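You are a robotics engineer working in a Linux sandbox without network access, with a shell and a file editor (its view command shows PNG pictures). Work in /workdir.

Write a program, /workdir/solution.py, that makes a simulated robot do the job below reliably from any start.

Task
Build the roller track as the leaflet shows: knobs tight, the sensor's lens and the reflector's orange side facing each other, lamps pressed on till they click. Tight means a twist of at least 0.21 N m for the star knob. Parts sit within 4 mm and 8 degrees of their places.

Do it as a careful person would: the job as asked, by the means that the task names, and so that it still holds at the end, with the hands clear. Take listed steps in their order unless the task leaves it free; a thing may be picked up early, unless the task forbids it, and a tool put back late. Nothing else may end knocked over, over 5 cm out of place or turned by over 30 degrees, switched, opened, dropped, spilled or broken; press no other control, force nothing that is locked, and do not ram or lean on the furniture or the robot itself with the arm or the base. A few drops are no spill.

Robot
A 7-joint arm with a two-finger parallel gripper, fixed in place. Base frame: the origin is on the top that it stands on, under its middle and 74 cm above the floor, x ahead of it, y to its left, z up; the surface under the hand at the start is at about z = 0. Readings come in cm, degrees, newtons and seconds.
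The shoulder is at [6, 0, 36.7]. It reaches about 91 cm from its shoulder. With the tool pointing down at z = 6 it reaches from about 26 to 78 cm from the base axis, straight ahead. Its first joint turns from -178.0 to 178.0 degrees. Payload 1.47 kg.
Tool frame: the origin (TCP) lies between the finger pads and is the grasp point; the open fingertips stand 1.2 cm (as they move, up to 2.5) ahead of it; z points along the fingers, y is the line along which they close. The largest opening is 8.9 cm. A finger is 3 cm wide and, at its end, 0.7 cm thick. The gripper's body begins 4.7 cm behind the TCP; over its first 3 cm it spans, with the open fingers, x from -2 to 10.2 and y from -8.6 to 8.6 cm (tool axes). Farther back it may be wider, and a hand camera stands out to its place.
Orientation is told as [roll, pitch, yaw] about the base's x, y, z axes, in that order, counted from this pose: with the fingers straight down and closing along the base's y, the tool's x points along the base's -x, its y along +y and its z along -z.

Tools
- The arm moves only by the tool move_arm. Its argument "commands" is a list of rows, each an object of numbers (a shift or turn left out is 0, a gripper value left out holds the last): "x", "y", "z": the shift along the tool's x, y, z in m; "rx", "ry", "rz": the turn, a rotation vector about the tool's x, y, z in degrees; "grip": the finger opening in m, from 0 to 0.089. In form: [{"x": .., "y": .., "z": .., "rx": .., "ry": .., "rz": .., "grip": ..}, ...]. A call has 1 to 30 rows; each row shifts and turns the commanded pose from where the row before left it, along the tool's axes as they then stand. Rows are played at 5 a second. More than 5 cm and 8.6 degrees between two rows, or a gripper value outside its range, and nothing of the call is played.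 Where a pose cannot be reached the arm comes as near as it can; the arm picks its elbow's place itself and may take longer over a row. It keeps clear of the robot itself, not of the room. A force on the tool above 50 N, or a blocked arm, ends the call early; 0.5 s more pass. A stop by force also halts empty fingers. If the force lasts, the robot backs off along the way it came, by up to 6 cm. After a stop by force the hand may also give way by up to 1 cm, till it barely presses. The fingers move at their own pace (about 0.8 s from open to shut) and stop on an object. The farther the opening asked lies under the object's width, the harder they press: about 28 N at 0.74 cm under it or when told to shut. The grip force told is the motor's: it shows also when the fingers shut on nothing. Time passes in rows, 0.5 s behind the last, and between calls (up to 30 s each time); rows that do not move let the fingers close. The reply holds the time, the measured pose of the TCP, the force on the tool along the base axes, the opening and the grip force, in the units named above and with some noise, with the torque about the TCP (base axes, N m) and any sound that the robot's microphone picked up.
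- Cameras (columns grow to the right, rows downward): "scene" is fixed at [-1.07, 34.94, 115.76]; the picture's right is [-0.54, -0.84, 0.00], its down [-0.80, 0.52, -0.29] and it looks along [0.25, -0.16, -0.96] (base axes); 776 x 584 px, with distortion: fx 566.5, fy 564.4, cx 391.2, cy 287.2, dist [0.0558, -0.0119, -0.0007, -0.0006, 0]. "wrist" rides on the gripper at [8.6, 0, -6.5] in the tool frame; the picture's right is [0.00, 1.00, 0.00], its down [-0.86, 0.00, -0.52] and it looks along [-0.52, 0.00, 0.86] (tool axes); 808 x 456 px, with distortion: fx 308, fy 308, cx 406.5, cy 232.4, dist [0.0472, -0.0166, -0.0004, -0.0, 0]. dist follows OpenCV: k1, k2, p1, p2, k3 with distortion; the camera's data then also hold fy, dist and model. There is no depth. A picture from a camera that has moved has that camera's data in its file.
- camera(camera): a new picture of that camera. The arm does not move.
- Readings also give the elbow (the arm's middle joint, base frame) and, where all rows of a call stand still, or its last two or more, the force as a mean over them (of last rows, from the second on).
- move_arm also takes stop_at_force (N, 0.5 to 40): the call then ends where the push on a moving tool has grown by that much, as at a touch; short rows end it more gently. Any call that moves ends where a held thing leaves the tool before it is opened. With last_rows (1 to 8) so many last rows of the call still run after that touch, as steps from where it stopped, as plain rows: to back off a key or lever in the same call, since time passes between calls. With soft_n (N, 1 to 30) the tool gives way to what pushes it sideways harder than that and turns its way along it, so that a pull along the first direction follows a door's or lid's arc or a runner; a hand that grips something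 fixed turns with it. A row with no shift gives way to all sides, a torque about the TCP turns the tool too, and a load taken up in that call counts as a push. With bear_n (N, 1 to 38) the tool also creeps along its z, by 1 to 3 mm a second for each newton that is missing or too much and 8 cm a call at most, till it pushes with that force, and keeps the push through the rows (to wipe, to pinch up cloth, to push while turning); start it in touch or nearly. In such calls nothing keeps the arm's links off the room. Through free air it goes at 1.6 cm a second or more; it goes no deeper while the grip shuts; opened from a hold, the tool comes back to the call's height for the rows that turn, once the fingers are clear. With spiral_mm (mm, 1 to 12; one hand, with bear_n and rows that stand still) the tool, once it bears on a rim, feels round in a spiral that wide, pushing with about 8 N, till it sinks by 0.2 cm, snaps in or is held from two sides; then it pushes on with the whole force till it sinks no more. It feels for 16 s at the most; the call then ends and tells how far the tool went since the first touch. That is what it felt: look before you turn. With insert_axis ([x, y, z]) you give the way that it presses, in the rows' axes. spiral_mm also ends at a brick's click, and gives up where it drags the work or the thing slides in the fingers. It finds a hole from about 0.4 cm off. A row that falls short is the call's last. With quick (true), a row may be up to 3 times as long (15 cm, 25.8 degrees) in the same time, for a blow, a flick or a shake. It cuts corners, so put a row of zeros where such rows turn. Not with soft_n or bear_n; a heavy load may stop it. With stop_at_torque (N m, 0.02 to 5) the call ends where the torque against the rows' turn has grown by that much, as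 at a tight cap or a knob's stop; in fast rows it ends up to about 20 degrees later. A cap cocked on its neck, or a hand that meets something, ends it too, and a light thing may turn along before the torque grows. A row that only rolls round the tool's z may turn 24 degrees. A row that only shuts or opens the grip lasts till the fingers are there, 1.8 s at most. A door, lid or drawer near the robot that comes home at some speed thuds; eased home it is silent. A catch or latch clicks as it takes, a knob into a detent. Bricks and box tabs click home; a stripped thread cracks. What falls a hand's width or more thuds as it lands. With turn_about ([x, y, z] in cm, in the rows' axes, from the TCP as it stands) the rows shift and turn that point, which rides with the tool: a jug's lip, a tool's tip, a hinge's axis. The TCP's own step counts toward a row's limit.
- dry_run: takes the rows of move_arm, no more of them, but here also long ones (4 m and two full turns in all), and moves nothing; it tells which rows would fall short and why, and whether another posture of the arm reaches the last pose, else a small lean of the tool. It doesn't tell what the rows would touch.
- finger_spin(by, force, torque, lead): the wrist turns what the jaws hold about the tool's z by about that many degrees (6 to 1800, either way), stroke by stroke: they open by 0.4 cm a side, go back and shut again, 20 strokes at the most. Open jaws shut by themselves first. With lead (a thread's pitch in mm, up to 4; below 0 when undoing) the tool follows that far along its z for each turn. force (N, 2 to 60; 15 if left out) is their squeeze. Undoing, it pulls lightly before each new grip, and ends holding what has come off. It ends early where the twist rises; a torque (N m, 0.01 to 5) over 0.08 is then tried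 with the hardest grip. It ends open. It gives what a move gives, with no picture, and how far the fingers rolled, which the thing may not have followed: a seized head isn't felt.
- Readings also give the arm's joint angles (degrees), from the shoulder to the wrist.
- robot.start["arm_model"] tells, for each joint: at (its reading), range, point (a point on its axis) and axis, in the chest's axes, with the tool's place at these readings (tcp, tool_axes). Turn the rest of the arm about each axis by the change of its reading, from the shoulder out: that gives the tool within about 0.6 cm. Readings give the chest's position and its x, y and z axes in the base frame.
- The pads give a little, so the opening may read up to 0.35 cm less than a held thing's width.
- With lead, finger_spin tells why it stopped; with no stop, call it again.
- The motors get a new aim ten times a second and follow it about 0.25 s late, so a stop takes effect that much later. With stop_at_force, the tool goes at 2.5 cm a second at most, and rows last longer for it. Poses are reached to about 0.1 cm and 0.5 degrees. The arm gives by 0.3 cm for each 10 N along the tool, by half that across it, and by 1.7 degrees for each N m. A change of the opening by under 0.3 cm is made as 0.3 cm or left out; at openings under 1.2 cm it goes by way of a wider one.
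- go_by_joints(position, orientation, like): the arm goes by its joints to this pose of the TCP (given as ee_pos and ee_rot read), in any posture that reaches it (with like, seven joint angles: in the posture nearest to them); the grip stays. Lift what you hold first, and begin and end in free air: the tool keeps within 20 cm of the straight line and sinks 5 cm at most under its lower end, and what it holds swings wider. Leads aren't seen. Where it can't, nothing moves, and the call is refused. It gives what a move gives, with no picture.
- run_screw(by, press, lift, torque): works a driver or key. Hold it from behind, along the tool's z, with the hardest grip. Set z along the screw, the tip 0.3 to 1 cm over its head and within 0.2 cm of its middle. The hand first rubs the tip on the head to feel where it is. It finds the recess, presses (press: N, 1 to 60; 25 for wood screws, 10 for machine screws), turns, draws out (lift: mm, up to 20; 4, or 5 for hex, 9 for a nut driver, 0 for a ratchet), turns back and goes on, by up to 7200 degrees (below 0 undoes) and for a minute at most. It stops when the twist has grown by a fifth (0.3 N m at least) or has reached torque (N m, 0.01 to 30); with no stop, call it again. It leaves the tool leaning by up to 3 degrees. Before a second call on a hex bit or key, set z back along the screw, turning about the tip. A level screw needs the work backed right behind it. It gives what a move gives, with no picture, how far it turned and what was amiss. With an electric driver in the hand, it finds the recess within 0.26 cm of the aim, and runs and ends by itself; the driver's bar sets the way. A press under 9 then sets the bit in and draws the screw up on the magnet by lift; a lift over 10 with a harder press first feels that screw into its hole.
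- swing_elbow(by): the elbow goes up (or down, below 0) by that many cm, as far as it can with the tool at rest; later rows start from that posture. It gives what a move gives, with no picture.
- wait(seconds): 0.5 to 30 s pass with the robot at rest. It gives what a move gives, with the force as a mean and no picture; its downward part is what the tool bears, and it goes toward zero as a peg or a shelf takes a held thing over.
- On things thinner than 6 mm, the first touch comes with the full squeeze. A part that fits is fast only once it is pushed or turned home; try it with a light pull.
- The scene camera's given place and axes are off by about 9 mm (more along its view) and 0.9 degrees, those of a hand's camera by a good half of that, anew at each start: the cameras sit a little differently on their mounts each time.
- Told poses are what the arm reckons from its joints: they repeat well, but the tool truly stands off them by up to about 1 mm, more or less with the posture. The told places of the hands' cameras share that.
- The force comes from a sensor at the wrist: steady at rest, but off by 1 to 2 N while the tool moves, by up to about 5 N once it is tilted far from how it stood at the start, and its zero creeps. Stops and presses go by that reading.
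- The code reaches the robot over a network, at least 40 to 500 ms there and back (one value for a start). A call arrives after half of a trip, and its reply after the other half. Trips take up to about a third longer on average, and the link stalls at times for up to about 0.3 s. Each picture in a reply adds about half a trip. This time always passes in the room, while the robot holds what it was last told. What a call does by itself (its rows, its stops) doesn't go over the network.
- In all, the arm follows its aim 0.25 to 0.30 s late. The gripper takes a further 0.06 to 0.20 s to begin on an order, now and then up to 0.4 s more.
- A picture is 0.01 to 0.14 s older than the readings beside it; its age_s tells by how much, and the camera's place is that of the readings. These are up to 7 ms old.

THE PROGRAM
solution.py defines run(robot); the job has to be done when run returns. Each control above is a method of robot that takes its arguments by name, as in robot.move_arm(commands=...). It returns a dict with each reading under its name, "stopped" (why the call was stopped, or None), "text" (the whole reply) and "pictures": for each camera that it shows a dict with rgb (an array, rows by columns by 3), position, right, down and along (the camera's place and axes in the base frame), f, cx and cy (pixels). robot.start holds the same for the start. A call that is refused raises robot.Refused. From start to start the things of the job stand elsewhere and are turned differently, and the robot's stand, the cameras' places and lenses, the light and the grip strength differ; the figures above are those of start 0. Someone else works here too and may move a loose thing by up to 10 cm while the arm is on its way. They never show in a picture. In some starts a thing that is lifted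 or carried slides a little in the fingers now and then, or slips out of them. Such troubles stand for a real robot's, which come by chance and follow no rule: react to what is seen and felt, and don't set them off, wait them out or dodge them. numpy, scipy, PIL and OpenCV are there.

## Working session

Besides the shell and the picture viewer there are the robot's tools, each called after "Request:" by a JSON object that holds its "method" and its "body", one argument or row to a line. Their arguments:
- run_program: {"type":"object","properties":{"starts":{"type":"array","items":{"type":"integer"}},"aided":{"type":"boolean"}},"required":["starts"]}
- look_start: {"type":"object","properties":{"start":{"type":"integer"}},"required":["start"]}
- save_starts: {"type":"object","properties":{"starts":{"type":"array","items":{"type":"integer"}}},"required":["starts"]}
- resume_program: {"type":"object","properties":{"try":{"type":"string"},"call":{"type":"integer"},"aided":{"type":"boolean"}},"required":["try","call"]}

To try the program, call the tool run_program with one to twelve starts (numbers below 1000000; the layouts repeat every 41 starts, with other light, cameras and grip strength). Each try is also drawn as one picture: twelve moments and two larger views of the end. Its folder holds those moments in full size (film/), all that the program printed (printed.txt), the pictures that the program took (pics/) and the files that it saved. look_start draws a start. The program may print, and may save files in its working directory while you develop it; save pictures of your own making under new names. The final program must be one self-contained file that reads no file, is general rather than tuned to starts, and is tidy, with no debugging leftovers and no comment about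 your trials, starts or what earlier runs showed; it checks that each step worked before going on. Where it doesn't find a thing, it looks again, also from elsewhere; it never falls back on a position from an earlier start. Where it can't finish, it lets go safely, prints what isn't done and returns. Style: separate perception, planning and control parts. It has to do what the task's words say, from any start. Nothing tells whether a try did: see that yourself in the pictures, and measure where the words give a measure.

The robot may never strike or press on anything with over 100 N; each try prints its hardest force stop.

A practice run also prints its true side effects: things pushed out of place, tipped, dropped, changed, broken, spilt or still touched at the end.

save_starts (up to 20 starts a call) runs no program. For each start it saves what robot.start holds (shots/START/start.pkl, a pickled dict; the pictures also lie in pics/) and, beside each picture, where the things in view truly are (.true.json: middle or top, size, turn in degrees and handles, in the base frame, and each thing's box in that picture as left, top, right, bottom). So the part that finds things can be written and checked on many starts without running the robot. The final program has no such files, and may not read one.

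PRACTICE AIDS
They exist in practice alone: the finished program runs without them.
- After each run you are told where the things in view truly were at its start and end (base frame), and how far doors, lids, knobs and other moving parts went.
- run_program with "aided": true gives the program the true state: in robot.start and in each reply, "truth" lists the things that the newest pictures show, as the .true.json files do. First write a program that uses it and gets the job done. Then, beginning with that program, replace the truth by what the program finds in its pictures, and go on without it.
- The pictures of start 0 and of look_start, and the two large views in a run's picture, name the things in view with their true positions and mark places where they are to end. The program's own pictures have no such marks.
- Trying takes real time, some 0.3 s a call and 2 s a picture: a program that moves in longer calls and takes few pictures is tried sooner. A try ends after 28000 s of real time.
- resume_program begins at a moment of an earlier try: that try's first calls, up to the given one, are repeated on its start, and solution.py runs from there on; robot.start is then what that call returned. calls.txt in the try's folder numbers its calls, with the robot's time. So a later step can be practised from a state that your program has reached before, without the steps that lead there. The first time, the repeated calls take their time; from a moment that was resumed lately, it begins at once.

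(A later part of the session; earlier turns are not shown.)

```bash
cd /workdir && cat src/i_grips.py
```

```text
# ======================================================================================
# Planning: grips, and the stations where parts are taken and left
# ======================================================================================

Grip = collections.namedtuple('Grip', 'tool point width cost')
Station = collections.namedtuple('Station', 'cost place tool opening empty loaded empty_joints loaded_joints')
Move = collections.namedtuple('Move', 'part grip pick drop step')
Prod = collections.namedtuple('Prod', 'tool cost run_up longest on_top')
Shove = collections.namedtuple('Shove', 'part pick place on_top')

HOVER = 9.0
LEAST_GAP, AMPLE_GAP = 0.05, 0.45
SLIGHT_TILTS, ALL_TILTS = (0, -12, 12, -25, 25, -40, 40), range(-180, 180, 10)
# Where on the pads the pinched point may lie (the tool's x and z), and the cost of that.
PAD_SPOTS = [(0, 1.0, 0), (0, 1.75, 0.3), (-0.8, 1.4, 0.5), (0.8, 1.4, 0.5), (-0.8, 1.75, 1.5), (0.8, 1.75, 1.5),
             (-1.2, 2.15, 3.5), (1.2, 2.15, 3.5)]
PALM_CORNERS = np.array([(x, y, z) for y in (-1, 1) for x, y, z in
                         ((10.9, 1.4 * y, -6.3), (10.9, 1.4 * y, -10), (2.8, 5.2 * y, -4.7), (-2, 5.2 * y, -4.7))])


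def pinches(kind):
    """Where a part can be pinched: point, closing line, way of the fingers, width and cost."""
    if kind in (STEEL_ROLLER, BRAKE_ROLLER):
        return [((0, 0, at), X, Y, 2.5, 0) for at in (0, -2, 2, -4, 4, -5.5, 5.5, -6.5, 6.5)]
    if kind is END_STOP:
        return ([((0, at, height), X, -Z, 0.4, cost) for at in (0, -2.5, 2.5) for height, cost in ((0.5, 0), (2.2, 1))]
                + [((-0.03, at, 0), Z, X, 7.0, 4) for at in (0, -3, 3)])
    if kind is RAIL:
        return ([((2.1, at, height), X, -Z, 0.3, cost) for at in (0, -3, 3, -5.5, 5.5, -8, 8, -11, 11)
                 for height, cost in ((1.4, 0), (1.8, 1.5))] + [((-0.3, at, 0.15), Z, X, 0.3, 4) for at in (0, -5.5, 5.5)])
    if kind is KNOB:
        return [((0, 0, 3.25), X, -Z, 3.0, 0), ((0, 0, 1.1), X, -Z, 1.62, 1.5), ((0, 0, 1.93), Z, X, 3.87, 4)]
    if kind in (SENSOR, REFLECTOR):
        return [(((kind.middle @ line) * line + 6.5 * Z), line, -Z, kind.size @ line, cost)
                for line, cost in ((Y, 0), (X, 0.5))] + [((0, 0, 3.2), line, -Z, 0.96, 3) for line in (X, Y)]
    return [((0, 0, 2.2), X, -Z, 3.7, 0)]


@functools.lru_cache(maxsize=None)
def grips(kind):
    """All ways to hold a kind of part. A rail is best held off its middle, where the camera sees a hole."""
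    found = []
    for (point, line, way, width, cost), side, tilt, (x, z, spot_cost) in itertools.product(
            pinches(kind), (1, -1), SLIGHT_TILTS if kind.bar else ALL_TILTS, PAD_SPOTS):
        if kind.round and not kind.bar and (tilt if line is Z else side < 0):
            continue
        axes = np.c_[np.cross(side * line, way), side * line, way] @ spin(1, tilt)
        tool = pose(point - axes @ (x, 0, z), axes)
        hand = np.r_[finger_skin(round(width + 0.15, 1), 0.5), PALM_SKIN]
        if kind.shape.distance(apply(tool, hand), 0.5).min() > 0:
            lever = (kind.middle - point) @ axes[:, 0] + (5.5 if kind is RAIL else 0)
            found.append(Grip(tool, np.array(point, float), width, cost + spot_cost + (lever / 2.8) ** 2 * bool(kind.bar)))
    return found


@functools.lru_cache(maxsize=None)
def hand_corners(width):
    """A few points of the hand, opened to go about a width, for a first quick test of the room."""
    opening = round(max(width + 0.75, 1.4), 1)
    return np.r_[finger_shapes(opening)[:6].skin(1.7)[0], PALM_CORNERS]


@functools.lru_cache(maxsize=None)
def upper_hand(width):
    """Points of the knuckles and the palm, which the arm keeps well off its own pedestal."""
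    return np.r_[finger_shapes(round(width + 1.8, 1))[6:].skin(1.2)[0], PALM_SKIN]


def track_before(kind):
    """What will have been fitted by the time that the last part of a kind is due."""
    last = max(i for i, step in enumerate(STEPS) if step.kind is kind)
    return union([step.kind.shape.at(step.place) for step in STEPS[:last]])


def suits(grip, step):
    """Whether a grip can do a step's fixing: turning and pressing need the tool on the part's axis."""
    if step.fixing == 'laid':
        return True
    return np.hypot(*grip.tool[:2, 3]) < 0.05 and (step.fixing == 'clicked' or grip.tool[2, 3] > 4.8)


def ways_out(kind, place, room):
    """Ways to lift a part clear, as lists of motions: straight up, else first a little up and aside."""
    points = apply(place, kind.points)
    slack = min(room.gaps(points).min(), 0) - 0.12
    up = [pose(height * Z) for height in np.arange(0.3, HOVER, 0.5)]
    if room.swept(up, points).min() > slack:
        return [[np.eye(4), pose(HOVER * Z)]]
    hub, extent, chance = pose(apply(place, kind.middle)), kind.size.max(), np.random.default_rng(0)
    sidesteps = np.c_[chance.normal(0, 1, (4000, 2)) * chance.choice((1.5, 4, 0.4 * extent), (4000, 1)),
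                      chance.choice((0, 0, 8, 30), 4000) * chance.normal(0, 1, 4000), chance.choice((0.4, 1, 1.7, 2.4), 4000)]
    sidesteps = sidesteps[np.argsort(length(sidesteps * (1, 1, extent / 110, 1)))]
    found = []
    for batch in np.split(sidesteps, 40):
        ends = np.array([hub @ flat_pose(*sidestep) @ inverse(hub) for sidestep in batch])
        for height in (0, 2, 4, 1, 3, 5, 7):
            ends = ends[room.swept(pose(height * Z) @ ends, points, 0.5) > 0.3] if len(ends) else ends
        for end in ends:
            way = [np.eye(4), pose(end[2, 3] * Z), end, shifted(end, HOVER * Z)]
            poses = [step @ inverse(hub) for step in along([motion @ hub for motion in way], 0.4)]
            if all(apart(end @ hub, other[2] @ hub)[0] > 1.5 for other in found) and room.swept(poses, points, 0.5).min() > slack:
                found.append(way)
        if len(found) >= 5:
            break
    return found[:5]


def fingertips(axes):
    """Points of the shut fingers' ends, turned to some axes, and the middle of the lowest ones' underside."""
    tips = finger_skin(0.0, 0.5) @ axes.T
    lowest = tips[:, 2].min()
    return tips[tips[:, 2] < lowest + 2.5], np.r_[tips[tips[:, 2] < lowest + 0.6, :2].mean(0), lowest]


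def prods_from_behind(part, way):
    """Ways to hold the shut fingers just behind a part that is to be pushed in a direction."""
    solid = part.solid()
    foot, top = solid.bounds[0][:, 2].min(), solid.bounds[1][:, 2].max()
    reach = ((part.middle() - apply(part.pose, part.kind.points)) @ way).max()
    backs = np.arange(reach + 4, max(reach - 4, 0), -0.2)
    for yaw, tilt, roll in itertools.product(range(0, 360, 45), (0, -20, 20, -40, 40), (0, -20, 20)):
        axes = pointing(heading(way) + yaw, tilt, roll)
        tips, end = fingertips(axes)
        for raised, aside in itertools.product((0, 1), (0,) if yaw % 90 else (0, -0.7, 0.7, -1.4, 1.4)):
            origin = np.r_[part.middle()[:2], min(top - 0.9, foot + 2.4) if raised else foot + 0.4]
            origin += aside * np.cross(Z, way) - end
            gaps = solid.distance(origin - backs[:, None, None] * way + tips, 0.7).min(1)
            start, contact = backs[np.argmax(gaps < 0.5)] + 0.2, backs[np.argmax(gaps < -0.12)]
            if gaps.min() < -0.12 and start - contact < 2.5:
                cost = 2 * raised + abs(aside) + (0.5, 4, 0, 4)[yaw // 45 % 4] + (tilt / 22) ** 2 + (roll / 20) ** 2
                yield Prod(pose(origin - start * way, axes), cost, start - contact, np.inf, False)


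def prods_from_above(part, way):
    """Ways to set the shut fingertips on a lying part, to drag it along or to roll it by a short stroke."""
    kind, solid, heights = part.kind, part.solid(), np.arange(14, 0, -0.1)
    rolls = kind.round and abs(part.pose[:3, 2] @ way) < 0.7
    spots = (0, -5, 5) if kind.bar else (0,) if abs(part.pose[2, 2]) < 0.5 else ()
    for yaw, roll, at, back in itertools.product((0, 180), (0, -15, 15, -30, 30), spots, (1.1, 0.3) if rolls else (0,)):
        axes = pointing(heading(way) + yaw, 0, roll)
        tips, end = fingertips(axes)
        origin = (part.middle() + at * part.pose[:3, kind.size.argmax()] - back * way - end) * (1, 1, 0)
        gaps = solid.distance(origin + heights[:, None, None] * Z + tips, 0.7).min(1)
        cost = 1.5 + abs(at) / 4 + (roll / 20) ** 2 + rolls * (1.1 - back)
        yield Prod(pose(origin + heights[np.argmax(gaps < 0.5)] * Z, axes), cost, 0.5 + 3 * rolls,
                   2 * (back + 1.1) if rolls else np.inf, True)


class Site:
    """One end of a move: the poses that the part may have there, and the room about them."""

    def __init__(self, kind, places, costs, obstacles, failures, ways=None, lean=62):
        self.kind, self.room, self.failures, self.lean = kind, Room(obstacles), failures, lean
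        self.places = (np.array(places)[:, None] @ kind.alike).reshape(-1, 4, 4)
        self.costs = np.repeat(costs, len(kind.alike))
        self.ways = [[np.eye(4), pose(HOVER * Z)]] if ways is None else ways

    def prospects(self, grip):
        """A lower bound on the cost of each pose with a grip; endless where the hand would meet the bench."""
        tools = self.places @ grip.tool
        lean, roll = np.degrees([np.arccos(np.clip(-tools[:, 2, 2], -1, 1)), np.arcsin(np.clip(tools[:, 2, 1], -1, 1))])
        tips = [(x, y * (grip.width / 2 + 0.65), hand_tip(grip.width)) for x in (-1.55, 1.55) for y in (-1, 1)]
        above = [(tools[:, 2, :3] @ np.transpose(points)).min(1) + tools[:, 2, 3] for points in (tips, PALM_CORNERS)]
        costs = self.costs + (lean / 22) ** 2 + (roll / 20) ** 2 + 0.5 * (1 - (tools[:, :2, 0] * unit(tools[:, :2, 3])).sum(1))
        return np.where((lean < self.lean) & (above[0] > 0.1) & (above[1] > 0.8), costs + self.shunned(tools), np.inf)

    def shunned(self, tools):
        """The added cost of poses like those at which something has failed; the fingers may have changed sides."""
        costs = 0.0
        for failure in self.failures:
            agree = (tools[..., :3, :3] * failure[:3, :3]).sum(-2)
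            costs += 5 * ramp(length(tools[..., :3, 3] - failure[:3, 3]), 4.5, 1.0) * (np.abs(agree).min(-1) > 0.96)
        return costs

    def best_station(self, grip, bound=np.inf, near=None):
        prospects, best = self.prospects(grip), None
        order = np.argsort(prospects)[:70]
        order = order[prospects[order] + 1.0 < bound]
        if len(order):
            order = order[self.room.swept(self.places[order] @ grip.tool, hand_corners(grip.width), 0.5) > LEAST_GAP]
        for i in order:
            if not prospects[i] + 1.0 < bound:
                break
            station = self.station(self.places[i], grip, prospects[i], bound, near)
            if station:
                best, bound = station, station.cost
        return best

    def any_station(self):
        """Some place and way to take the part here, or None."""
        options = sorted(grips(self.kind), key=lambda grip: grip.cost + self.prospects(grip).min()) if self.ways else []
        return next(filter(None, map(self.best_station, options)), None)

    def station(self, place, grip, cost, bound=np.inf, near=None):
        tool = place @ grip.tool
        if self.room.hand_gap([tool], grip.width) < LEAST_GAP:
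            return None
        cost += 8 * ramp(PEDESTAL.distance(apply(tool, upper_hand(grip.width)), 3.0).min(), 2.2, -0.5)
        options = [(joints, effort / 3) for joints, effort in easy_postures(tool, near) if cost + effort / 3 < bound]
        if not options:
            return None
        gap, opening, empty = self.empty_way(place, tool, grip.width)
        ways = ([motion @ tool for motion in way] for way in self.ways if gap > LEAST_GAP)
        loaded = next((way for way in ways if self.room.hand_gap(along(way), grip.width) > LEAST_GAP), None)
        cost += (max(AMPLE_GAP - gap, 0) / 0.17) ** 2
        for joints, effort in options:
            if loaded and cost + effort < bound:
                passed = [slide(joints, way[1:]) for way in (empty, loaded)]
                if all(postures_ is not None and self.room.limb_gaps(postures_).min() > 1 for postures_ in passed):
                    return Station(cost + effort, place, tool, opening, empty, loaded, passed[0][-1], passed[1][-1])
        return None

    def empty_way(self, place, tool, width):
        """The roomiest way for the open hand away from a part: its least gap, the opening and the poses."""
        room, back = Room(self.room.obstacles + self.kind.shape.at(place)), -tool[:3, 2]
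        ways = [[back * HOVER]] if back[2] > 0.999 else [[back * HOVER], [Z * HOVER], [back * 3.5, back * 3.5 + Z * 7]]
        best = (-np.inf, None, None)
        for opening in sorted({max(width + spare, 1.4) for spare in (1.8, 1.2, 0.75)}, reverse=True) if width else [0.0]:
            there = min(room.hand_gap([tool], opening), AMPLE_GAP)
            for way in ways:
                if there > max(best[0], LEAST_GAP) + 0.02:
                    path = [tool] + [shifted(tool, by) for by in way]
                    if room.hand_gap(path[-1:], opening) < 0.95:
                        path.append(shifted(path[-1], 5 * Z))
                    gap = min(room.hand_gap(along(path), opening), AMPLE_GAP)
                    best = (gap, opening, path) if gap > best[0] else best
        return best


class Planner:
    """Chooses the next move toward a step: the fitting itself, a regrip on the bench, or making room."""

    def __init__(self, scene):
        self.scene = scene
        self.failures = []

    def source(self, part, *without, extra=None):
        obstacles = self.scene.obstacles(part, *without)
        obstacles = obstacles if extra is None else obstacles + extra
        return Site(part.kind, [part.pose], [0.0], obstacles, self.failures, ways_out(part.kind, part.pose, Room(obstacles)))

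    def destination(self, part, step, *without):
        return Site(step.kind, [self.scene.frame @ step.place], [0.0], self.scene.obstacles(part, *without), self.failures,
                    lean=step.lean)

    def racking(self, part):
        """A site for the end stop: its slot in the rack, upright or else leaning, for which a grip by its edges will do."""
        rack, obstacles = self.scene.rack, self.scene.obstacles(part)
        leaning = [rack @ pose((RACK_STOP, 0, RACK_TOP - 0.45), spin(2, turn)) @ pose((-0.08, 0, 0), spin(1, 30)) @ pose(3.5 * Z)
                   for turn in (0, 180)]
        places = np.array(rack_places(END_STOP, rack) + leaning)
        free = (Room(obstacles).swept(places, END_STOP.points) > -0.1) & (length(places[:, :3, 3] - part.middle()) > 1.5)
        return Site(END_STOP, places, np.where(free, 0.0, np.inf), obstacles, self.failures)

    def can_be_righted(self, kind, place, obstacles):
        """Whether the hand can easily lean over the top end of a part that lies on its side, and take it."""
        site = Site(kind, [place], [0.0], obstacles, self.failures)
        tool = pose(apply(place, kind.middle) + 1.5 * Z, pointing(heading(-place[:3, 2]), 45))
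        leaning = (grip for grip in grips(kind) if 35 < angle_between(grip.tool[:3, 2], -Z) < 55 and grip.cost < 2)
        return (site.room.swept([tool], PALM_SKIN, 3.0)[0] > 2.5 and posture(tool)[1] < 5
                and any(site.best_station(grip, 11) for grip in leaning))

    def parking(self, part, rests):
        """A site on the bare bench, in easy reach and well away from other things."""
        kind, frame = part.kind, self.scene.frame
        if kind is END_STOP:
            return self.racking(part)
        obstacles, plot = self.scene.obstacles(part), Plot(frame, *BENCH)
        cells = plot.cells[::2, ::2]
        taken = (obstacles + TRACK.at(frame)).distance(apply(frame, cells[:, :, None] + np.outer((0.5, 7.0), Z)), 0.8) < 0.7
        free = np.minimum(ndimage.distance_transform_edt(~taken.any(2)), 2 * (BENCH - np.abs(cells[..., :2])).min(2) - 3)
        turns = np.array([turned(2, yaw) @ rest for rest in rests
                          for yaw in range(0, 360, 360 if kind.round and abs(rest[2, 2]) > 0.9 else 30)])
        places = np.repeat(turns[None], cells[::3, ::3, 0].size, 0)
        places[..., :3, 3] += cells[::3, ::3].reshape(-1, 1, 3)
        places = places.reshape(-1, 4, 4)
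        points = places[:, None, :3, 3] + kind.points[::len(kind.points) // 24] @ np.swapaxes(places[:, :3, :3], 1, 2)
        free = ndimage.map_coordinates(free, np.moveaxis(points[..., :2] + BENCH, -1, 0), order=1).min(1)
        places = frame @ places
        costs = ((length(places[:, :2, 3]) - 48) / 11) ** 2 + length(places[:, :3, 3] - part.middle()) / 25
        costs = np.where(free > 2.5, costs + (np.maximum(9 - free, 0) / 2.5) ** 2, np.inf)
        best = np.argsort(costs)[:600]
        if not kind.bar and abs(rests[0][2, 2]) < 0.1:
            best = itertools.islice((i for i in best if self.can_be_righted(kind, places[i], obstacles)), 40)
        best = list(itertools.islice(best, 10 if len(turns) == 1 else 70))
        return Site(kind, places[best], costs[best] - costs[best].min(initial=99), obstacles, self.failures)

    def transfer(self, part, source, target, step=None):
        """The cheapest move of a part between two sites, or None."""
        options = [(grip, source.prospects(grip).min()) for grip in grips(part.kind) if step is None or suits(grip, step)]
        options = [(grip, here, target.prospects(grip).min()) for grip, here in options if here < np.inf and source.ways]
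        best, bound = None, np.inf
        for grip, here, there in sorted(options, key=lambda option: option[0].cost + option[1] + option[2]):
            if not grip.cost + here + there + 2.0 < bound:
                break
            pick = source.best_station(grip, bound - grip.cost - there)
            drop = pick and target.best_station(grip, bound - grip.cost - pick.cost)
            if drop:
                best, bound = Move(part, grip, pick, drop, step), grip.cost + pick.cost + drop.cost
        if best and abs(best.pick.loaded_joints[4] - best.drop.loaded_joints[4]) > 100:
            alike = source.best_station(best.grip, best.pick.cost + 3, best.drop.loaded_joints)
            best = best._replace(pick=alike or best.pick)
        return best

    def put_aside(self, part, source=None):
        """A move of a part to the bare bench: upright if it can be, else on its side, else as it is.

        A rail that lies on its wall is stood on its edge, from where it tips upright.
        """
        source, rests = source or self.source(part), part.kind.rests
        choices = [rests[:1]] if part.kind.bar else [rests[:1], rests[1:-1], rests[-1:]]
        if part.kind is RAIL:
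            choices.append([RAIL.resting(spin(1, 45))])
        return next(filter(None, (self.transfer(part, source, self.parking(part, choice)) for choice in choices)), None)

    def next_move(self, step):
        scene, goal = self.scene, apply(self.scene.frame, step.place[:3, 3])
        parts = sorted(scene.loose(step.kind), key=lambda part: length(part.middle() - goal) - 10 * part.score
                       - 100 * (not step.kind.bar and part.pose[2, 2] > 0.9))
        sources = {}
        for part in parts:
            sources[part] = self.source(part)
            move = self.transfer(part, sources[part], self.destination(part, step), step)
            if move:
                return move
        moves = itertools.chain((self.put_aside(part, sources[part]) for part in parts),
                                (self.make_room(part) for part in parts))
        return next(filter(None, moves), None)

    def make_room(self, part):
        """A move toward a part that cannot be picked: a neighbour is taken away, or the part is pushed."""
        points = apply(part.pose, part.kind.points)
        gaps = {other: other.solid().distance(points, 12.0).min() for other in self.scene.loose()
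                if other is not part and other.kind is not END_STOP}
        near = sorted((other for other in gaps if gaps[other] < 11), key=gaps.get)
        hemmed = near and self.source(part, *near).any_station()
        decisive = (other for other in near if hemmed and self.source(part, other).any_station())
        moves = itertools.chain(map(self.put_aside, decisive), map(self.shove, [part]), map(self.put_aside, near))
        return next(filter(None, moves), None)

    def shove(self, part):
        """A push with the shut fingers to where a part can be picked, else to where it has most room; or None."""
        kind, obstacles = part.kind, self.scene.obstacles(part)
        room, points = Room(obstacles), apply(part.pose, kind.points)
        slack = min(room.gaps(points).min(), 0) - 0.45
        lengthwise = heading(part.pose[:3, kind.size.argmax()])
        options = []
        for turn in (0, -8, 8, 90, 172, 180, 188, 270) if kind.bar else range(0, 360, 30):
            way = spin(2, lengthwise + turn) @ X
            gaps = room.swept([pose(far * way) for far in np.arange(0.5, 10.1, 0.5)], points)
            free = 0.5 * np.append(gaps > slack, False).argmin()
            prods = [*prods_from_behind(part, way), *prods_from_above(part, way)] if free >= 1.5 else []
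            prods = sorted((prod for prod in prods if room.hand_gap([prod.tool], 0.0) > LEAST_GAP), key=lambda prod: prod.cost)
            for far in {min(far, free) for far in (3, 6, 10)}:
                pushes = filter(None, (self.push(part, obstacles, way, far, prod) for prod in prods))
                move = min(itertools.islice(pushes, 4), key=lambda push: push.pick.cost, default=None)
                if move:
                    spare = obstacles.distance(apply(move.place, kind.points[::5]) + 4 * Z, 6.0).mean()
                    remote = max(abs(length(move.place[:2, 3]) - 48) - 15, 0)
                    options.append((move.pick.cost / 4 + far / 10 + remote / 4 - spare, move))
        moves = [move for _, move in sorted(options, key=lambda option: option[0])]
        return next((move for move in moves[:10] if self.source(Part(kind, move.place, 0), part).any_station()),
                    moves[0] if moves else None)

    def push(self, part, obstacles, way, far, prod):
        """The shove that moves a part so far with the fingers held in a given way, if the hand can make it."""
        end = pose(min(far + prod.run_up, prod.longest) * way)
        back = shifted(end, 0.8 * (Z if prod.on_top else -way))
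        site = Site(part.kind, [part.pose], [0.0], obstacles, self.failures, [[np.eye(4), end, back, shifted(back, HOVER * Z)]])
        grip = Grip(inverse(part.pose) @ prod.tool, None, 0.0, prod.cost)
        station = site.station(part.pose, grip, prod.cost + site.shunned(prod.tool))
        return station and Shove(part, station, shifted(part.pose, far * way), prod.on_top)

    def in_the_way(self, part):
        """Whether the growing track would cover a loose part or shut it in."""
        track, points = track_before(part.kind).at(self.scene.frame), apply(part.pose, part.kind.points)
        local = np.abs(apply(inverse(self.scene.frame), points)[:, :2])
        if (local < (9.0, 20.5)).all(1).mean() > 0.2 or TRACK.at(self.scene.frame).distance(points).min() < 0.3:
            return True
        return (local < (19.0, 26.0)).all(1).any() and not self.source(part, *self.scene.loose(), extra=track).any_station()

    def clearing_move(self, step):
        """A move that frees the frame of a loose part, if one is needed and can be made; at best it does the step."""
        for part in self.scene.loose():
            if not part.clear and self.in_the_way(part):
                source = self.source(part)
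                fitting = part.kind is step.kind and self.transfer(part, source, self.destination(part, step), step)
                move = fitting or self.put_aside(part, source) or self.make_room(part)
                if move:
                    return move
            part.clear = True
        return None

    def regrip(self, part, step):
        """A move that takes a part where it sits in the track, to fix it there."""
        site = Site(part.kind, [part.pose], [0.0], self.scene.obstacles(part), self.failures, [[np.eye(4)] * 2], step.lean)
        return self.transfer(part, site, site, step)

    def set_down(self, part, grip):
        """A move that puts a held part on the bare bench, or None. The grip may be a little off the known ones."""
        known = min(grips(part.kind), key=lambda other: np.dot(apart(other.tool, grip.tool), (1, 0.1)))
        sites = (self.parking(part, [rest]) for rest in part.kind.rests)
        drop = next(filter(None, (site.best_station(grip) or site.best_station(known) for site in sites)), None)
        return drop and Move(part, grip, None, drop, None)
```

```bash
cd /workdir && cat src/k_arm.py; sed -n 1,215p src/m_job.py
```

```text
# ======================================================================================
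# Control: the arm, its fingers and its camera
# ======================================================================================

class Setback(Exception):
    """Something did not go as planned; the job looks again at a spot or the parts in doubt, and goes on from there."""

    def __init__(self, what, doubtful=(), spot=None):
        super().__init__(what)
        self.doubtful, self.spot = list(doubtful), doubtful[0].middle() if doubtful else spot


class Arm:
    def __init__(self, robot):
        self.robot = robot
        self.camera = Camera()
        self.latched = False
        self.take(robot.start)
        self.seat = inverse(self.tool) @ View(self.picture(), self.camera).told

    def take(self, reply, aim=None):
        """Keeps a reply's readings. Rows count from the commanded pose, which aim keeps track of."""
        self.reply = reply
        self.tool = pose(reply['ee_pos'], Rotation.from_euler('xyz', reply['ee_rot'], degrees=True).as_matrix() @ DOWN)
        self.joints = np.array(reply['joint angles'], float)
        self.force = np.array(reply['wrist_force'], float)
        self.opening = reply['width']
        self.stopped = reply['stopped']
        for sound in re.findall('snap|click|pop', ' '.join(re.findall(r'heard:.*', reply['text']))):
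            self.latched = sound != 'pop'
        far, turn = (np.inf, np.inf) if aim is None or self.stopped else apart(aim, self.tool)
        self.aim = nudged(aim, 0.4 * difference(aim, self.tool)) if far < 0.3 and turn < 1.2 else self.tool

    def rows(self, poses):
        rows = []
        for before, after in zip([self.aim] + poses, poses):
            step = inverse(before) @ after
            values = np.r_[step[:3, 3] / 100, Rotation.from_matrix(step[:3, :3]).as_rotvec(degrees=True)]
            rows.append(dict(zip(('x', 'y', 'z', 'rx', 'ry', 'rz'), values.tolist())))
        return rows

    def follow(self, path, pace=4.5, **options):
        """Moves straight from pose to pose, pace cm a row at most; tells whether it arrived."""
        poses = []
        for before, after in zip([self.aim] + path, path):
            poses += between(before, after, pace, 8.0)
        for first in range(0, len(poses), 30):
            batch = poses[first:first + 30]
            far, turn = apart(self.aim, batch[0])
            if far > 4.95 or turn > 8.5:
                return False
            self.take(self.robot.move_arm(commands=self.rows(batch), **options), batch[-1])
            if self.stopped:
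                return False
        far, turn = apart(self.tool, path[-1])
        return far < 0.5 and turn < 2.5

    def jump(self, tool, joints):
        """Goes by the joints to a pose; tells whether it arrived."""
        angles = Rotation.from_matrix(tool[:3, :3] @ DOWN).as_euler('xyz', degrees=True)
        try:
            self.take(self.robot.go_by_joints(position=tool[:3, 3].tolist(), orientation=angles.tolist(),
                                              like=joints.tolist()), tool)
        except self.robot.Refused:
            return False
        return not self.stopped and apart(self.tool, tool)[0] < 1.0

    def grip(self, opening):
        self.take(self.robot.move_arm(commands=[{'grip': float(np.clip(opening, 0, WIDE)) / 100}]), self.aim)

    def picture(self):
        return self.robot.camera(camera='wrist')['pictures']['wrist']

    def look(self):
        view = View(self.picture(), self.camera, opening=self.opening)
        view.tool = view.told @ inverse(self.seat)
        return view

    def feel(self, spiral):
        """Bears down lightly and feels round for the way in."""
        down = (-self.aim[2, :3]).tolist()
        self.take(self.robot.move_arm(commands=[{}, {}], bear_n=10, spiral_mm=spiral, insert_axis=down))

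    def push(self, force):
        """Pushes along the fingers with a force, giving way to the sides."""
        self.take(self.robot.move_arm(commands=[{}] * 10, bear_n=force, soft_n=3))

    def screw(self, by, torque, lead):
        """Turns what the fingers hold; tells whether the torque was reached."""
        self.take(self.robot.finger_spin(by=by, force=20, torque=torque, lead=lead))
        return 'rose to the torque' in self.reply['text']


# ======================================================================================
# Control: looking, taking, fitting
# ======================================================================================

UNSEEN = union([box((-45, 45), (-70, 70), (0, 14), PLAIN), box((24, 60), (-90, 90), (0, 28), PLAIN), WALL])


class Worker:
    """Carries out looks and moves, and checks each of them."""

    def __init__(self, robot):
        self.arm = Arm(robot)
        self.scene = self.planner = None
        self.held = self.grip = None
        self.way_out = []
        self.fixed = set()

    def travel(self, goal, obstacles=None):
        """Goes to a posture with whatever the hand holds; if there is no way from here, by the open room above."""
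        room = Room(self.scene.obstacles(self.held) if obstacles is None else obstacles)
        load = apply(inverse(self.grip.tool), self.held.kind.points[::3]) if self.held else NO_POINTS
        if not self.take_route(goal, room, load):
            self.unwind(room, load)
            if not self.take_route(goal, room, load):
                raise Setback('the arm did not get through')

    def take_route(self, goal, room, load):
        """Goes to a posture on a free route, and on another if the arm will not follow; tells whether it arrived."""
        arm, shunned = self.arm, []
        for attempt in range(4):
            corners = room.route(arm.joints, goal, arm.opening, load, shunned)
            if corners is None:
                break
            bend = (2.5 if self.held else 6.0) / (1 + attempt)
            stops = [stop for a, b in zip([arm.joints] + corners, corners) for stop in hops(a, b, bend)]
            missed = next((stop for stop in stops if not self.hop(stop, room, load)), None)
            if missed is None:
                return True
            shunned.append((arm.joints + missed) / 2)
        return False

    def unwind(self, room, load):
        """Frees the arm of a cramped posture: by rows up and out into the open, then into an easy posture there."""
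        arm = self.arm
        for tool in room.way_into_the_open(arm.aim, arm.opening, load):
            arm.follow([tool], 2.0, stop_at_force=12)
            self.check_hold()
        joints = posture(arm.tool)[0]
        if joints is not None and arm.tool[2, 3] > OPEN_HEIGHT - 5:
            arm.jump(arm.tool, joints)
            self.check_hold()

    def travel_to(self, station, joints):
        """Goes to where the work at a station begins; a station that is not reached is shunned from then on."""
        try:
            self.travel(joints)
        except Setback:
            if not self.has_lost_hold():
                self.planner.failures.append(station.tool)
            raise

    def hop(self, joints, room, load):
        """Goes to a posture by the joints, else by rows if these stay in free room; tells whether it arrived."""
        arm, tool = self.arm, tool_at(joints)
        arrived = arm.jump(tool, joints)
        self.check_hold()
        passed = None if arrived or (apart(arm.tool, tool)[1] > 25 and not self.held) else slide(arm.joints, [tool])
        if passed is not None and np.abs(passed[-1] - joints).max() < 45 and room.leeway(passed, arm.opening, load)[0].min() > 1:
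            arrived = arm.follow([tool], 2.0, stop_at_force=15)
            self.check_hold()
        return arrived

    def has_lost_hold(self):
        return self.held and self.arm.opening < 0.5 * self.grip.width

    def check_hold(self):
        if self.has_lost_hold():
            raise Setback(f'the {self.held.kind.name} slipped out of the fingers')

    def views_from(self, postures_, obstacles=None):
        views = []
        self.arm.grip(WIDE)
        for joints in postures_:
            with contextlib.suppress(Setback):
                self.travel(joints, obstacles)
                views.append(self.arm.look())
        if 2 * len(views) <= len(postures_):
            raise Setback('the camera did not get to where it can see')
        return views

    def survey_views(self, frame, turn=0):
        return self.views_from(survey_postures(frame, turn), UNSEEN.at(frame) + PEDESTAL)

    def views_of(self, spot, turn=0):
        room = Room(self.scene.obstacles())
        return self.views_from(viewing_postures(spot, self.arm.seat, room, self.arm.joints, turn))

    def get_bearings(self, start_pictures):
        """Finds the frame, learns how the hand's camera sits, and takes stock of the bench."""
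        overhead = View(start_pictures['scene'], Camera())
        overhead.camera.balance([overhead.rgb])
        frame, score = spot_frame([overhead])
        frame = frame if score > 0.2 else flat_pose(35, 0, 0)
        for attempt in range(4):
            views = self.survey_views(frame, 7 * attempt)
            self.arm.camera.balance([view.rgb for view in views])
            rough, (frame, _) = frame, spot_frame(views)
            if apart(rough, frame)[1] < 15:
                views += self.views_from(calibration_postures(frame), UNSEEN.at(frame) + PEDESTAL)
                frame, score = calibrate(frame, views, self.arm.camera)
                if score > 0.5:
                    self.scene = Scene(frame)
                    self.planner = Planner(self.scene)
                    return self.take_stock(views)
        raise Setback('the frame was not found')

    def take_stock(self, views):
        """Finds the furniture and all loose parts anew; looks closer at those that are in doubt."""
        scene = self.scene
        scene.find_furniture(views)
        scene.search(views, scene.loose())
        for _ in range(12):
            part = next((part for part in scene.loose() if not part.verified), None)
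            if part is None:
                break
            self.look_again([part], part.middle(), older=views)
            if scene.missing(part.kind):
                scene.blanks.append((part.kind, part.middle()))
                scene.search(views, [])

    def look_again(self, parts, spot, older=(), turn=0):
        """Looks about a spot from several sides, to find some parts anew and any that were knocked out of the track."""
        scene, views = self.scene, self.views_of(spot, turn)
        if older:
            scene.search(views + older, parts, spot)
        elif scene.find_anew(parts, views, spot):
            scene.find_anew(scene.displaced(views), views, spot)

    def withdraw(self):
        """Leads the hand out of a tight place on the way that was planned for that."""
        way, self.way_out = self.way_out, []
        if way:
            self.arm.follow(way, 0.8, stop_at_force=20 if self.held else 10)

    def approach(self, move):
        """Brings the open fingers about a part, checking by sight on the way; gives the correction to the plan."""
        arm, scene, part = self.arm, self.scene, move.part
        arm.grip(move.pick.opening)
        self.travel_to(move.pick, move.pick.empty_joints)
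        planned, view = part.pose, arm.look()
        scene.prepare([view])
        part.pose, score = scene.refitted(part, view)
        far, turn = apart(planned @ pose(part.kind.middle), part.pose @ pose(part.kind.middle))
        strays = scene.strays(view, part)
        faint, moved = score < 0.35, far > 0.6 or turn > 8
        if (faint and moved) or ((faint or moved) and not part.trusted):
            part.pose = planned
            strays += [] if part.trusted else [part]
        scene.doubts += [(stray.kind, stray.middle()) for stray in strays]
        if strays:
            raise Setback(f'the {strays[0].kind.name} is not where it was', strays)
        correction = part.pose @ inverse(planned)
        way = [correction @ tool for tool in move.pick.empty]
        self.way_out = way[1:]
        if not arm.follow(way[::-1], 0.6, stop_at_force=10):
            self.planner.failures.append(move.pick.tool)
            raise Setback(f'the fingers did not get to the {part.kind.name}', [part])
        return correction

    def grasp(self, move):
        arm, part, grip = self.arm, move.part, move.grip
        correction = self.approach(move)
        if part.kind is END_STOP and grip.width > 1:
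            grip = self.reach_round(part, grip)
        arm.grip(0)
        if not grip.width - max(0.2, 0.15 * grip.width) < arm.opening < grip.width + 0.3:
            self.planner.failures.append(move.pick.tool)
            arm.grip(move.pick.opening)
            part.verified = False
            raise Setback(f'the fingers did not close on the {part.kind.name}', [part])
        self.held, self.grip = part, grip
        return correction

    def reach_round(self, part, grip):
        """Lowers the fingertips beside the edges of a flat plate as far as they go; gives the grip that this makes."""
        arm = self.arm
        arm.grip(grip.width + 0.6)
        arm.follow([shifted(arm.aim, -0.6 * Z)], 0.15, stop_at_force=6)
        return grip._replace(tool=inverse(part.pose) @ arm.tool)

    def take(self, move):
        arm, correction = self.arm, self.grasp(move)
        lifted = arm.follow([correction @ tool for tool in move.pick.loaded[1:]], 0.6, stop_at_force=15)
        self.check_hold()
        if not lifted:
            self.planner.failures.append(move.pick.tool)
            arm.follow([correction @ move.pick.tool], 0.3, stop_at_force=8)
            self.let_go(move.pick.opening)
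            raise Setback(f'the {move.part.kind.name} is caught', [move.part])
        self.way_out = []

    def shove(self, move):
        """Pushes or drags a part along the bench with the shut fingers, and finds it anew."""
        arm, part, correction = self.arm, move.part, self.approach(move)
        start, end, *way_out = (correction @ tool for tool in move.pick.loaded)
        if move.on_top:
            arm.push(DRAG_PUSH)
        limits = dict(bear_n=DRAG_PUSH, soft_n=12) if move.on_top else dict(stop_at_force=9)
        arm.follow([shifted(arm.aim, end[:3, 3] - start[:3, 3])], 0.3, **limits)
        self.way_out = [shifted(tool, arm.aim[:3, 3] - end[:3, 3]) for tool in way_out]
        self.withdraw()
        before, part.pose = part.middle(), correction @ move.place
        self.look_again([part], part.middle())
```

```bash
cd /workdir && sed -n 216,450p src/m_job.py
```

```text
        if any(length(other.middle() - before) < 1 for other in self.scene.loose(part.kind)):
            self.planner.failures += [move.pick.tool] * 3

    def let_go(self, opening):
        part, self.held = self.held, None
        part.pose, part.trusted = self.arm.tool @ inverse(self.grip.tool), False
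        self.arm.grip(opening)

    def sight(self):
        """Looks at the part in the fingers and corrects the grip; gives the view."""
        view = self.arm.look()
        tool, score = self.scene.held_pose(self.held, self.grip, view)
        if score > 0.2:
            point = apply(tool @ inverse(self.grip.tool), self.grip.point)
            self.grip = self.grip._replace(tool=tool, point=point)
        return view

    def line_up(self, move):
        """Brings the held part just over its place, correcting by sight; gives the tool's pose for that place."""
        arm, scene, step, views = self.arm, self.scene, move.step, []
        for height in (HOVER - 3, (step.entry if step else 0) + 1.0, None):
            views.append(self.sight())
            place = move.drop.place
            if step:
                held = self.held.kind.shape.at(arm.tool @ inverse(self.grip.tool))
                place = scene.frame_near(step, views[-1:], held) @ inverse(scene.frame) @ place
            tool = place @ self.grip.tool
            there = arm.follow([shifted(tool, Z * (height or (step.entry if step else 0) + 0.8))], 0.6, stop_at_force=10)
            self.check_hold()
            if not there:
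                self.planner.failures.append(move.drop.tool)
                raise Setback(f'the {self.held.kind.name} did not get to its place', spot=place[:3, 3])
        return tool

    def lower(self, tool):
        """Lowers the held part till it bears; gives how far it then is above its place."""
        self.arm.follow([shifted(tool, -0.5 * Z)], 0.15, stop_at_force=7)
        self.check_hold()
        return self.arm.tool[2, 3] - tool[2, 3]

    def insert(self, tool, spiral):
        """Lowers the held part into a slot or onto a peg, feeling for the way if it catches; tells whether it went in."""
        if self.lower(tool) > 0.33:
            self.arm.feel(spiral)
            self.check_hold()
        return self.arm.tool[2, 3] - tool[2, 3] < 0.33

    def fix(self, step, tool):
        """Puts the held part aside, or lays, screws or clicks it into its place; tells whether it got there."""
        arm = self.arm
        arm.latched = False
        if step is None and self.held.kind is not END_STOP:
            return self.lower(tool) < 0.6
        if step is None or step.fixing == 'laid':
            return self.insert(tool, 4)
        if step.fixing == 'clicked':
            return self.insert(tool, 3) and self.click(step)
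        if self.lower(tool) > step.entry + 0.3:
            return False
        if any(arm.screw(1080, KNOB_TORQUE, KNOB_LEAD) for _ in range(4)):
            self.fixed.add(step)
        return True

    def click(self, step):
        """Presses the held lamp home and listens for it. One that stays silent is eased off and pressed harder."""
        arm = self.arm
        for force in LAMP_PUSHES:
            arm.push(force)
            self.check_hold()
            if arm.latched:
                self.fixed.add(step)
                return True
            arm.push(2)
            arm.follow([shifted(arm.aim, 0.45 * Z)], 0.15)
        return False

    def deliver(self, move):
        """Carries the held part to the bench or into the track, lets go and checks by sight."""
        arm, step = self.arm, move.step
        self.travel_to(move.drop, move.drop.loaded_joints)
        for _ in range(3):
            self.way_out = move.drop.loaded[-1:]
            if self.fix(step, self.line_up(move)):
                return self.leave(move)
            self.way_out = [shifted(arm.aim, Z * (move.drop.loaded[-1][2, 3] - arm.aim[2, 3]))]
            self.withdraw()
            self.check_hold()
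        self.planner.failures.append(move.drop.tool)
        raise Setback(f'the {move.part.kind.name} does not go in', spot=move.drop.place[:3, 3])

    def leave(self, move):
        arm, scene, part, step = self.arm, self.scene, move.part, move.step
        self.let_go(move.drop.opening)
        self.way_out = [arm.aim @ inverse(move.drop.tool) @ tool for tool in move.drop.empty[1:]]
        self.withdraw()
        if step and step.fixing == 'clicked' and not arm.latched:
            self.fixed.discard(step)
        part.pose, view = move.drop.place, arm.look()
        scene.prepare([view])
        part.pose, score = scene.refitted(part, view)
        aslant = part.kind in (RAIL, END_STOP) and abs(part.pose[2, 2]) < 0.95
        if score < 0.3 or aslant or (step and not self.is_done(step, part)):
            raise Setback(f'the {part.kind.name} does not sit as it should', [part])
        part.score, part.step, part.clear = max(score, SURE), step, True

    def is_done(self, step, part):
        return sits(step, part.pose, self.scene.frame) and (step.fixing == 'laid' or step in self.fixed)

    def set_down(self):
        """Gets rid of the held part: on the bare bench if it can be, else gently where the hand is."""
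        part = self.held
        move = self.planner.set_down(part, self.grip)
        if move:
            with contextlib.suppress(Setback):
                return self.deliver(move)
        if self.held:
            start = self.arm.aim
            self.arm.follow([shifted(start, -start[2, 3] * Z)], 0.3, stop_at_force=7)
            self.let_go(self.grip.width + 1.5)
            self.way_out = [shifted(self.arm.aim, HOVER * Z)]
        self.withdraw()
        raise Setback(f'the {part.kind.name} was left where the hand was', [part])


# ======================================================================================
# The job
# ======================================================================================

class Job:
    """Works through the leaflet; after a setback it looks again and goes on from what it sees."""

    def __init__(self, robot):
        self.worker = Worker(robot)
        self.start_pictures = robot.start['pictures']
        self.surveys = 0

    def open_steps(self):
        return [step for step in STEPS if not (self.worker.scene and self.worker.scene.fitted(step))]

    def survey(self):
        worker, self.surveys = self.worker, self.surveys + 1
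        views = worker.survey_views(worker.scene.frame, (9, -6, 4, -10)[self.surveys % 4])
        worker.take_stock(views)
        worker.scene.search(views, [], None, tumbled_guesses)

    def advance(self, step):
        """Makes one move toward a step."""
        worker, scene, planner = self.worker, self.worker.scene, self.worker.planner
        for part in scene.loose(step.kind):
            far, turn = misfit(step, part.pose, scene.frame)
            if worker.is_done(step, part):
                part.step = step
                return
            move = step.fixing != 'laid' and far < step.entry + 0.3 and turn < 8 and planner.regrip(part, step)
            if move:
                worker.grasp(move)
                worker.fix(step, worker.arm.aim)
                return worker.leave(move._replace(drop=move.drop._replace(place=scene.frame @ step.place)))
        move = planner.clearing_move(step) or planner.next_move(step)
        if move is None:
            return self.survey()
        if isinstance(move, Shove):
            return worker.shove(move)
        if move.step and not move.part.front_known:
            move.part.front_known = True
            return worker.look_again([move.part], move.part.middle(), turn=40)
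        worker.take(move)
        worker.deliver(move)

    def recover(self, setback):
        worker, doubtful, spot = self.worker, setback.doubtful, setback.spot
        if worker.has_lost_hold():
            doubtful, spot = [worker.held], worker.arm.tool[:3, 3] * (1, 1, 0) + 2 * Z
            worker.let_go(worker.grip.width + 1.5)
            worker.scene.parts.remove(doubtful[0])
        worker.withdraw()
        if worker.held:
            worker.set_down()
        if spot is not None:
            worker.look_again(doubtful, spot)
            if any(worker.scene.missing(part.kind) for part in doubtful):
                self.survey()

    def attempt(self, action, *arguments):
        """Runs an action, and recovers from it and from the recovery if need be."""
        for _ in range(4):
            try:
                return action(*arguments)
            except Setback as setback:
                print(f'Looking again: {setback}.')
                action, arguments = self.recover, (setback,)

    def build(self):
        self.worker.get_bearings(self.start_pictures)
        if any(map(self.worker.scene.missing, KINDS)):
            self.attempt(self.survey)
        tries = collections.Counter()
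        while self.open_steps() and self.surveys < 8:
            step = self.open_steps()[0]
            tries[step] += 1
            if tries[step] > 20:
                break
            self.attempt(self.advance, step)
            if not self.open_steps():
                self.attempt(self.worker.look_again, [], apply(self.worker.scene.frame, (0, 0, 6)))
            elif step.kind is END_STOP and self.worker.scene.fitted(step):
                self.attempt(self.worker.look_again, [], self.worker.scene.fitted(step).middle())

    def finish(self):
        """Leaves the hand empty and clear of the work, and tells what is not done."""
        worker = self.worker
        with contextlib.suppress(Setback):
            worker.withdraw()
            if worker.held:
                worker.set_down()
        if worker.scene:
            with contextlib.suppress(Setback):
                worker.travel(calibration_postures(shifted(worker.scene.frame, 8 * Z))[1])
        left = self.open_steps()
        print('Not done: ' + ', '.join(step.name for step in left) + '.' if left else 'The roller track is built.')


def run(robot):
    job = Job(robot)
    try:
        job.build()
    except (Setback, robot.Refused) as trouble:
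        print(f'Stopped: {trouble}.')
    finally:
        job.finish()
```

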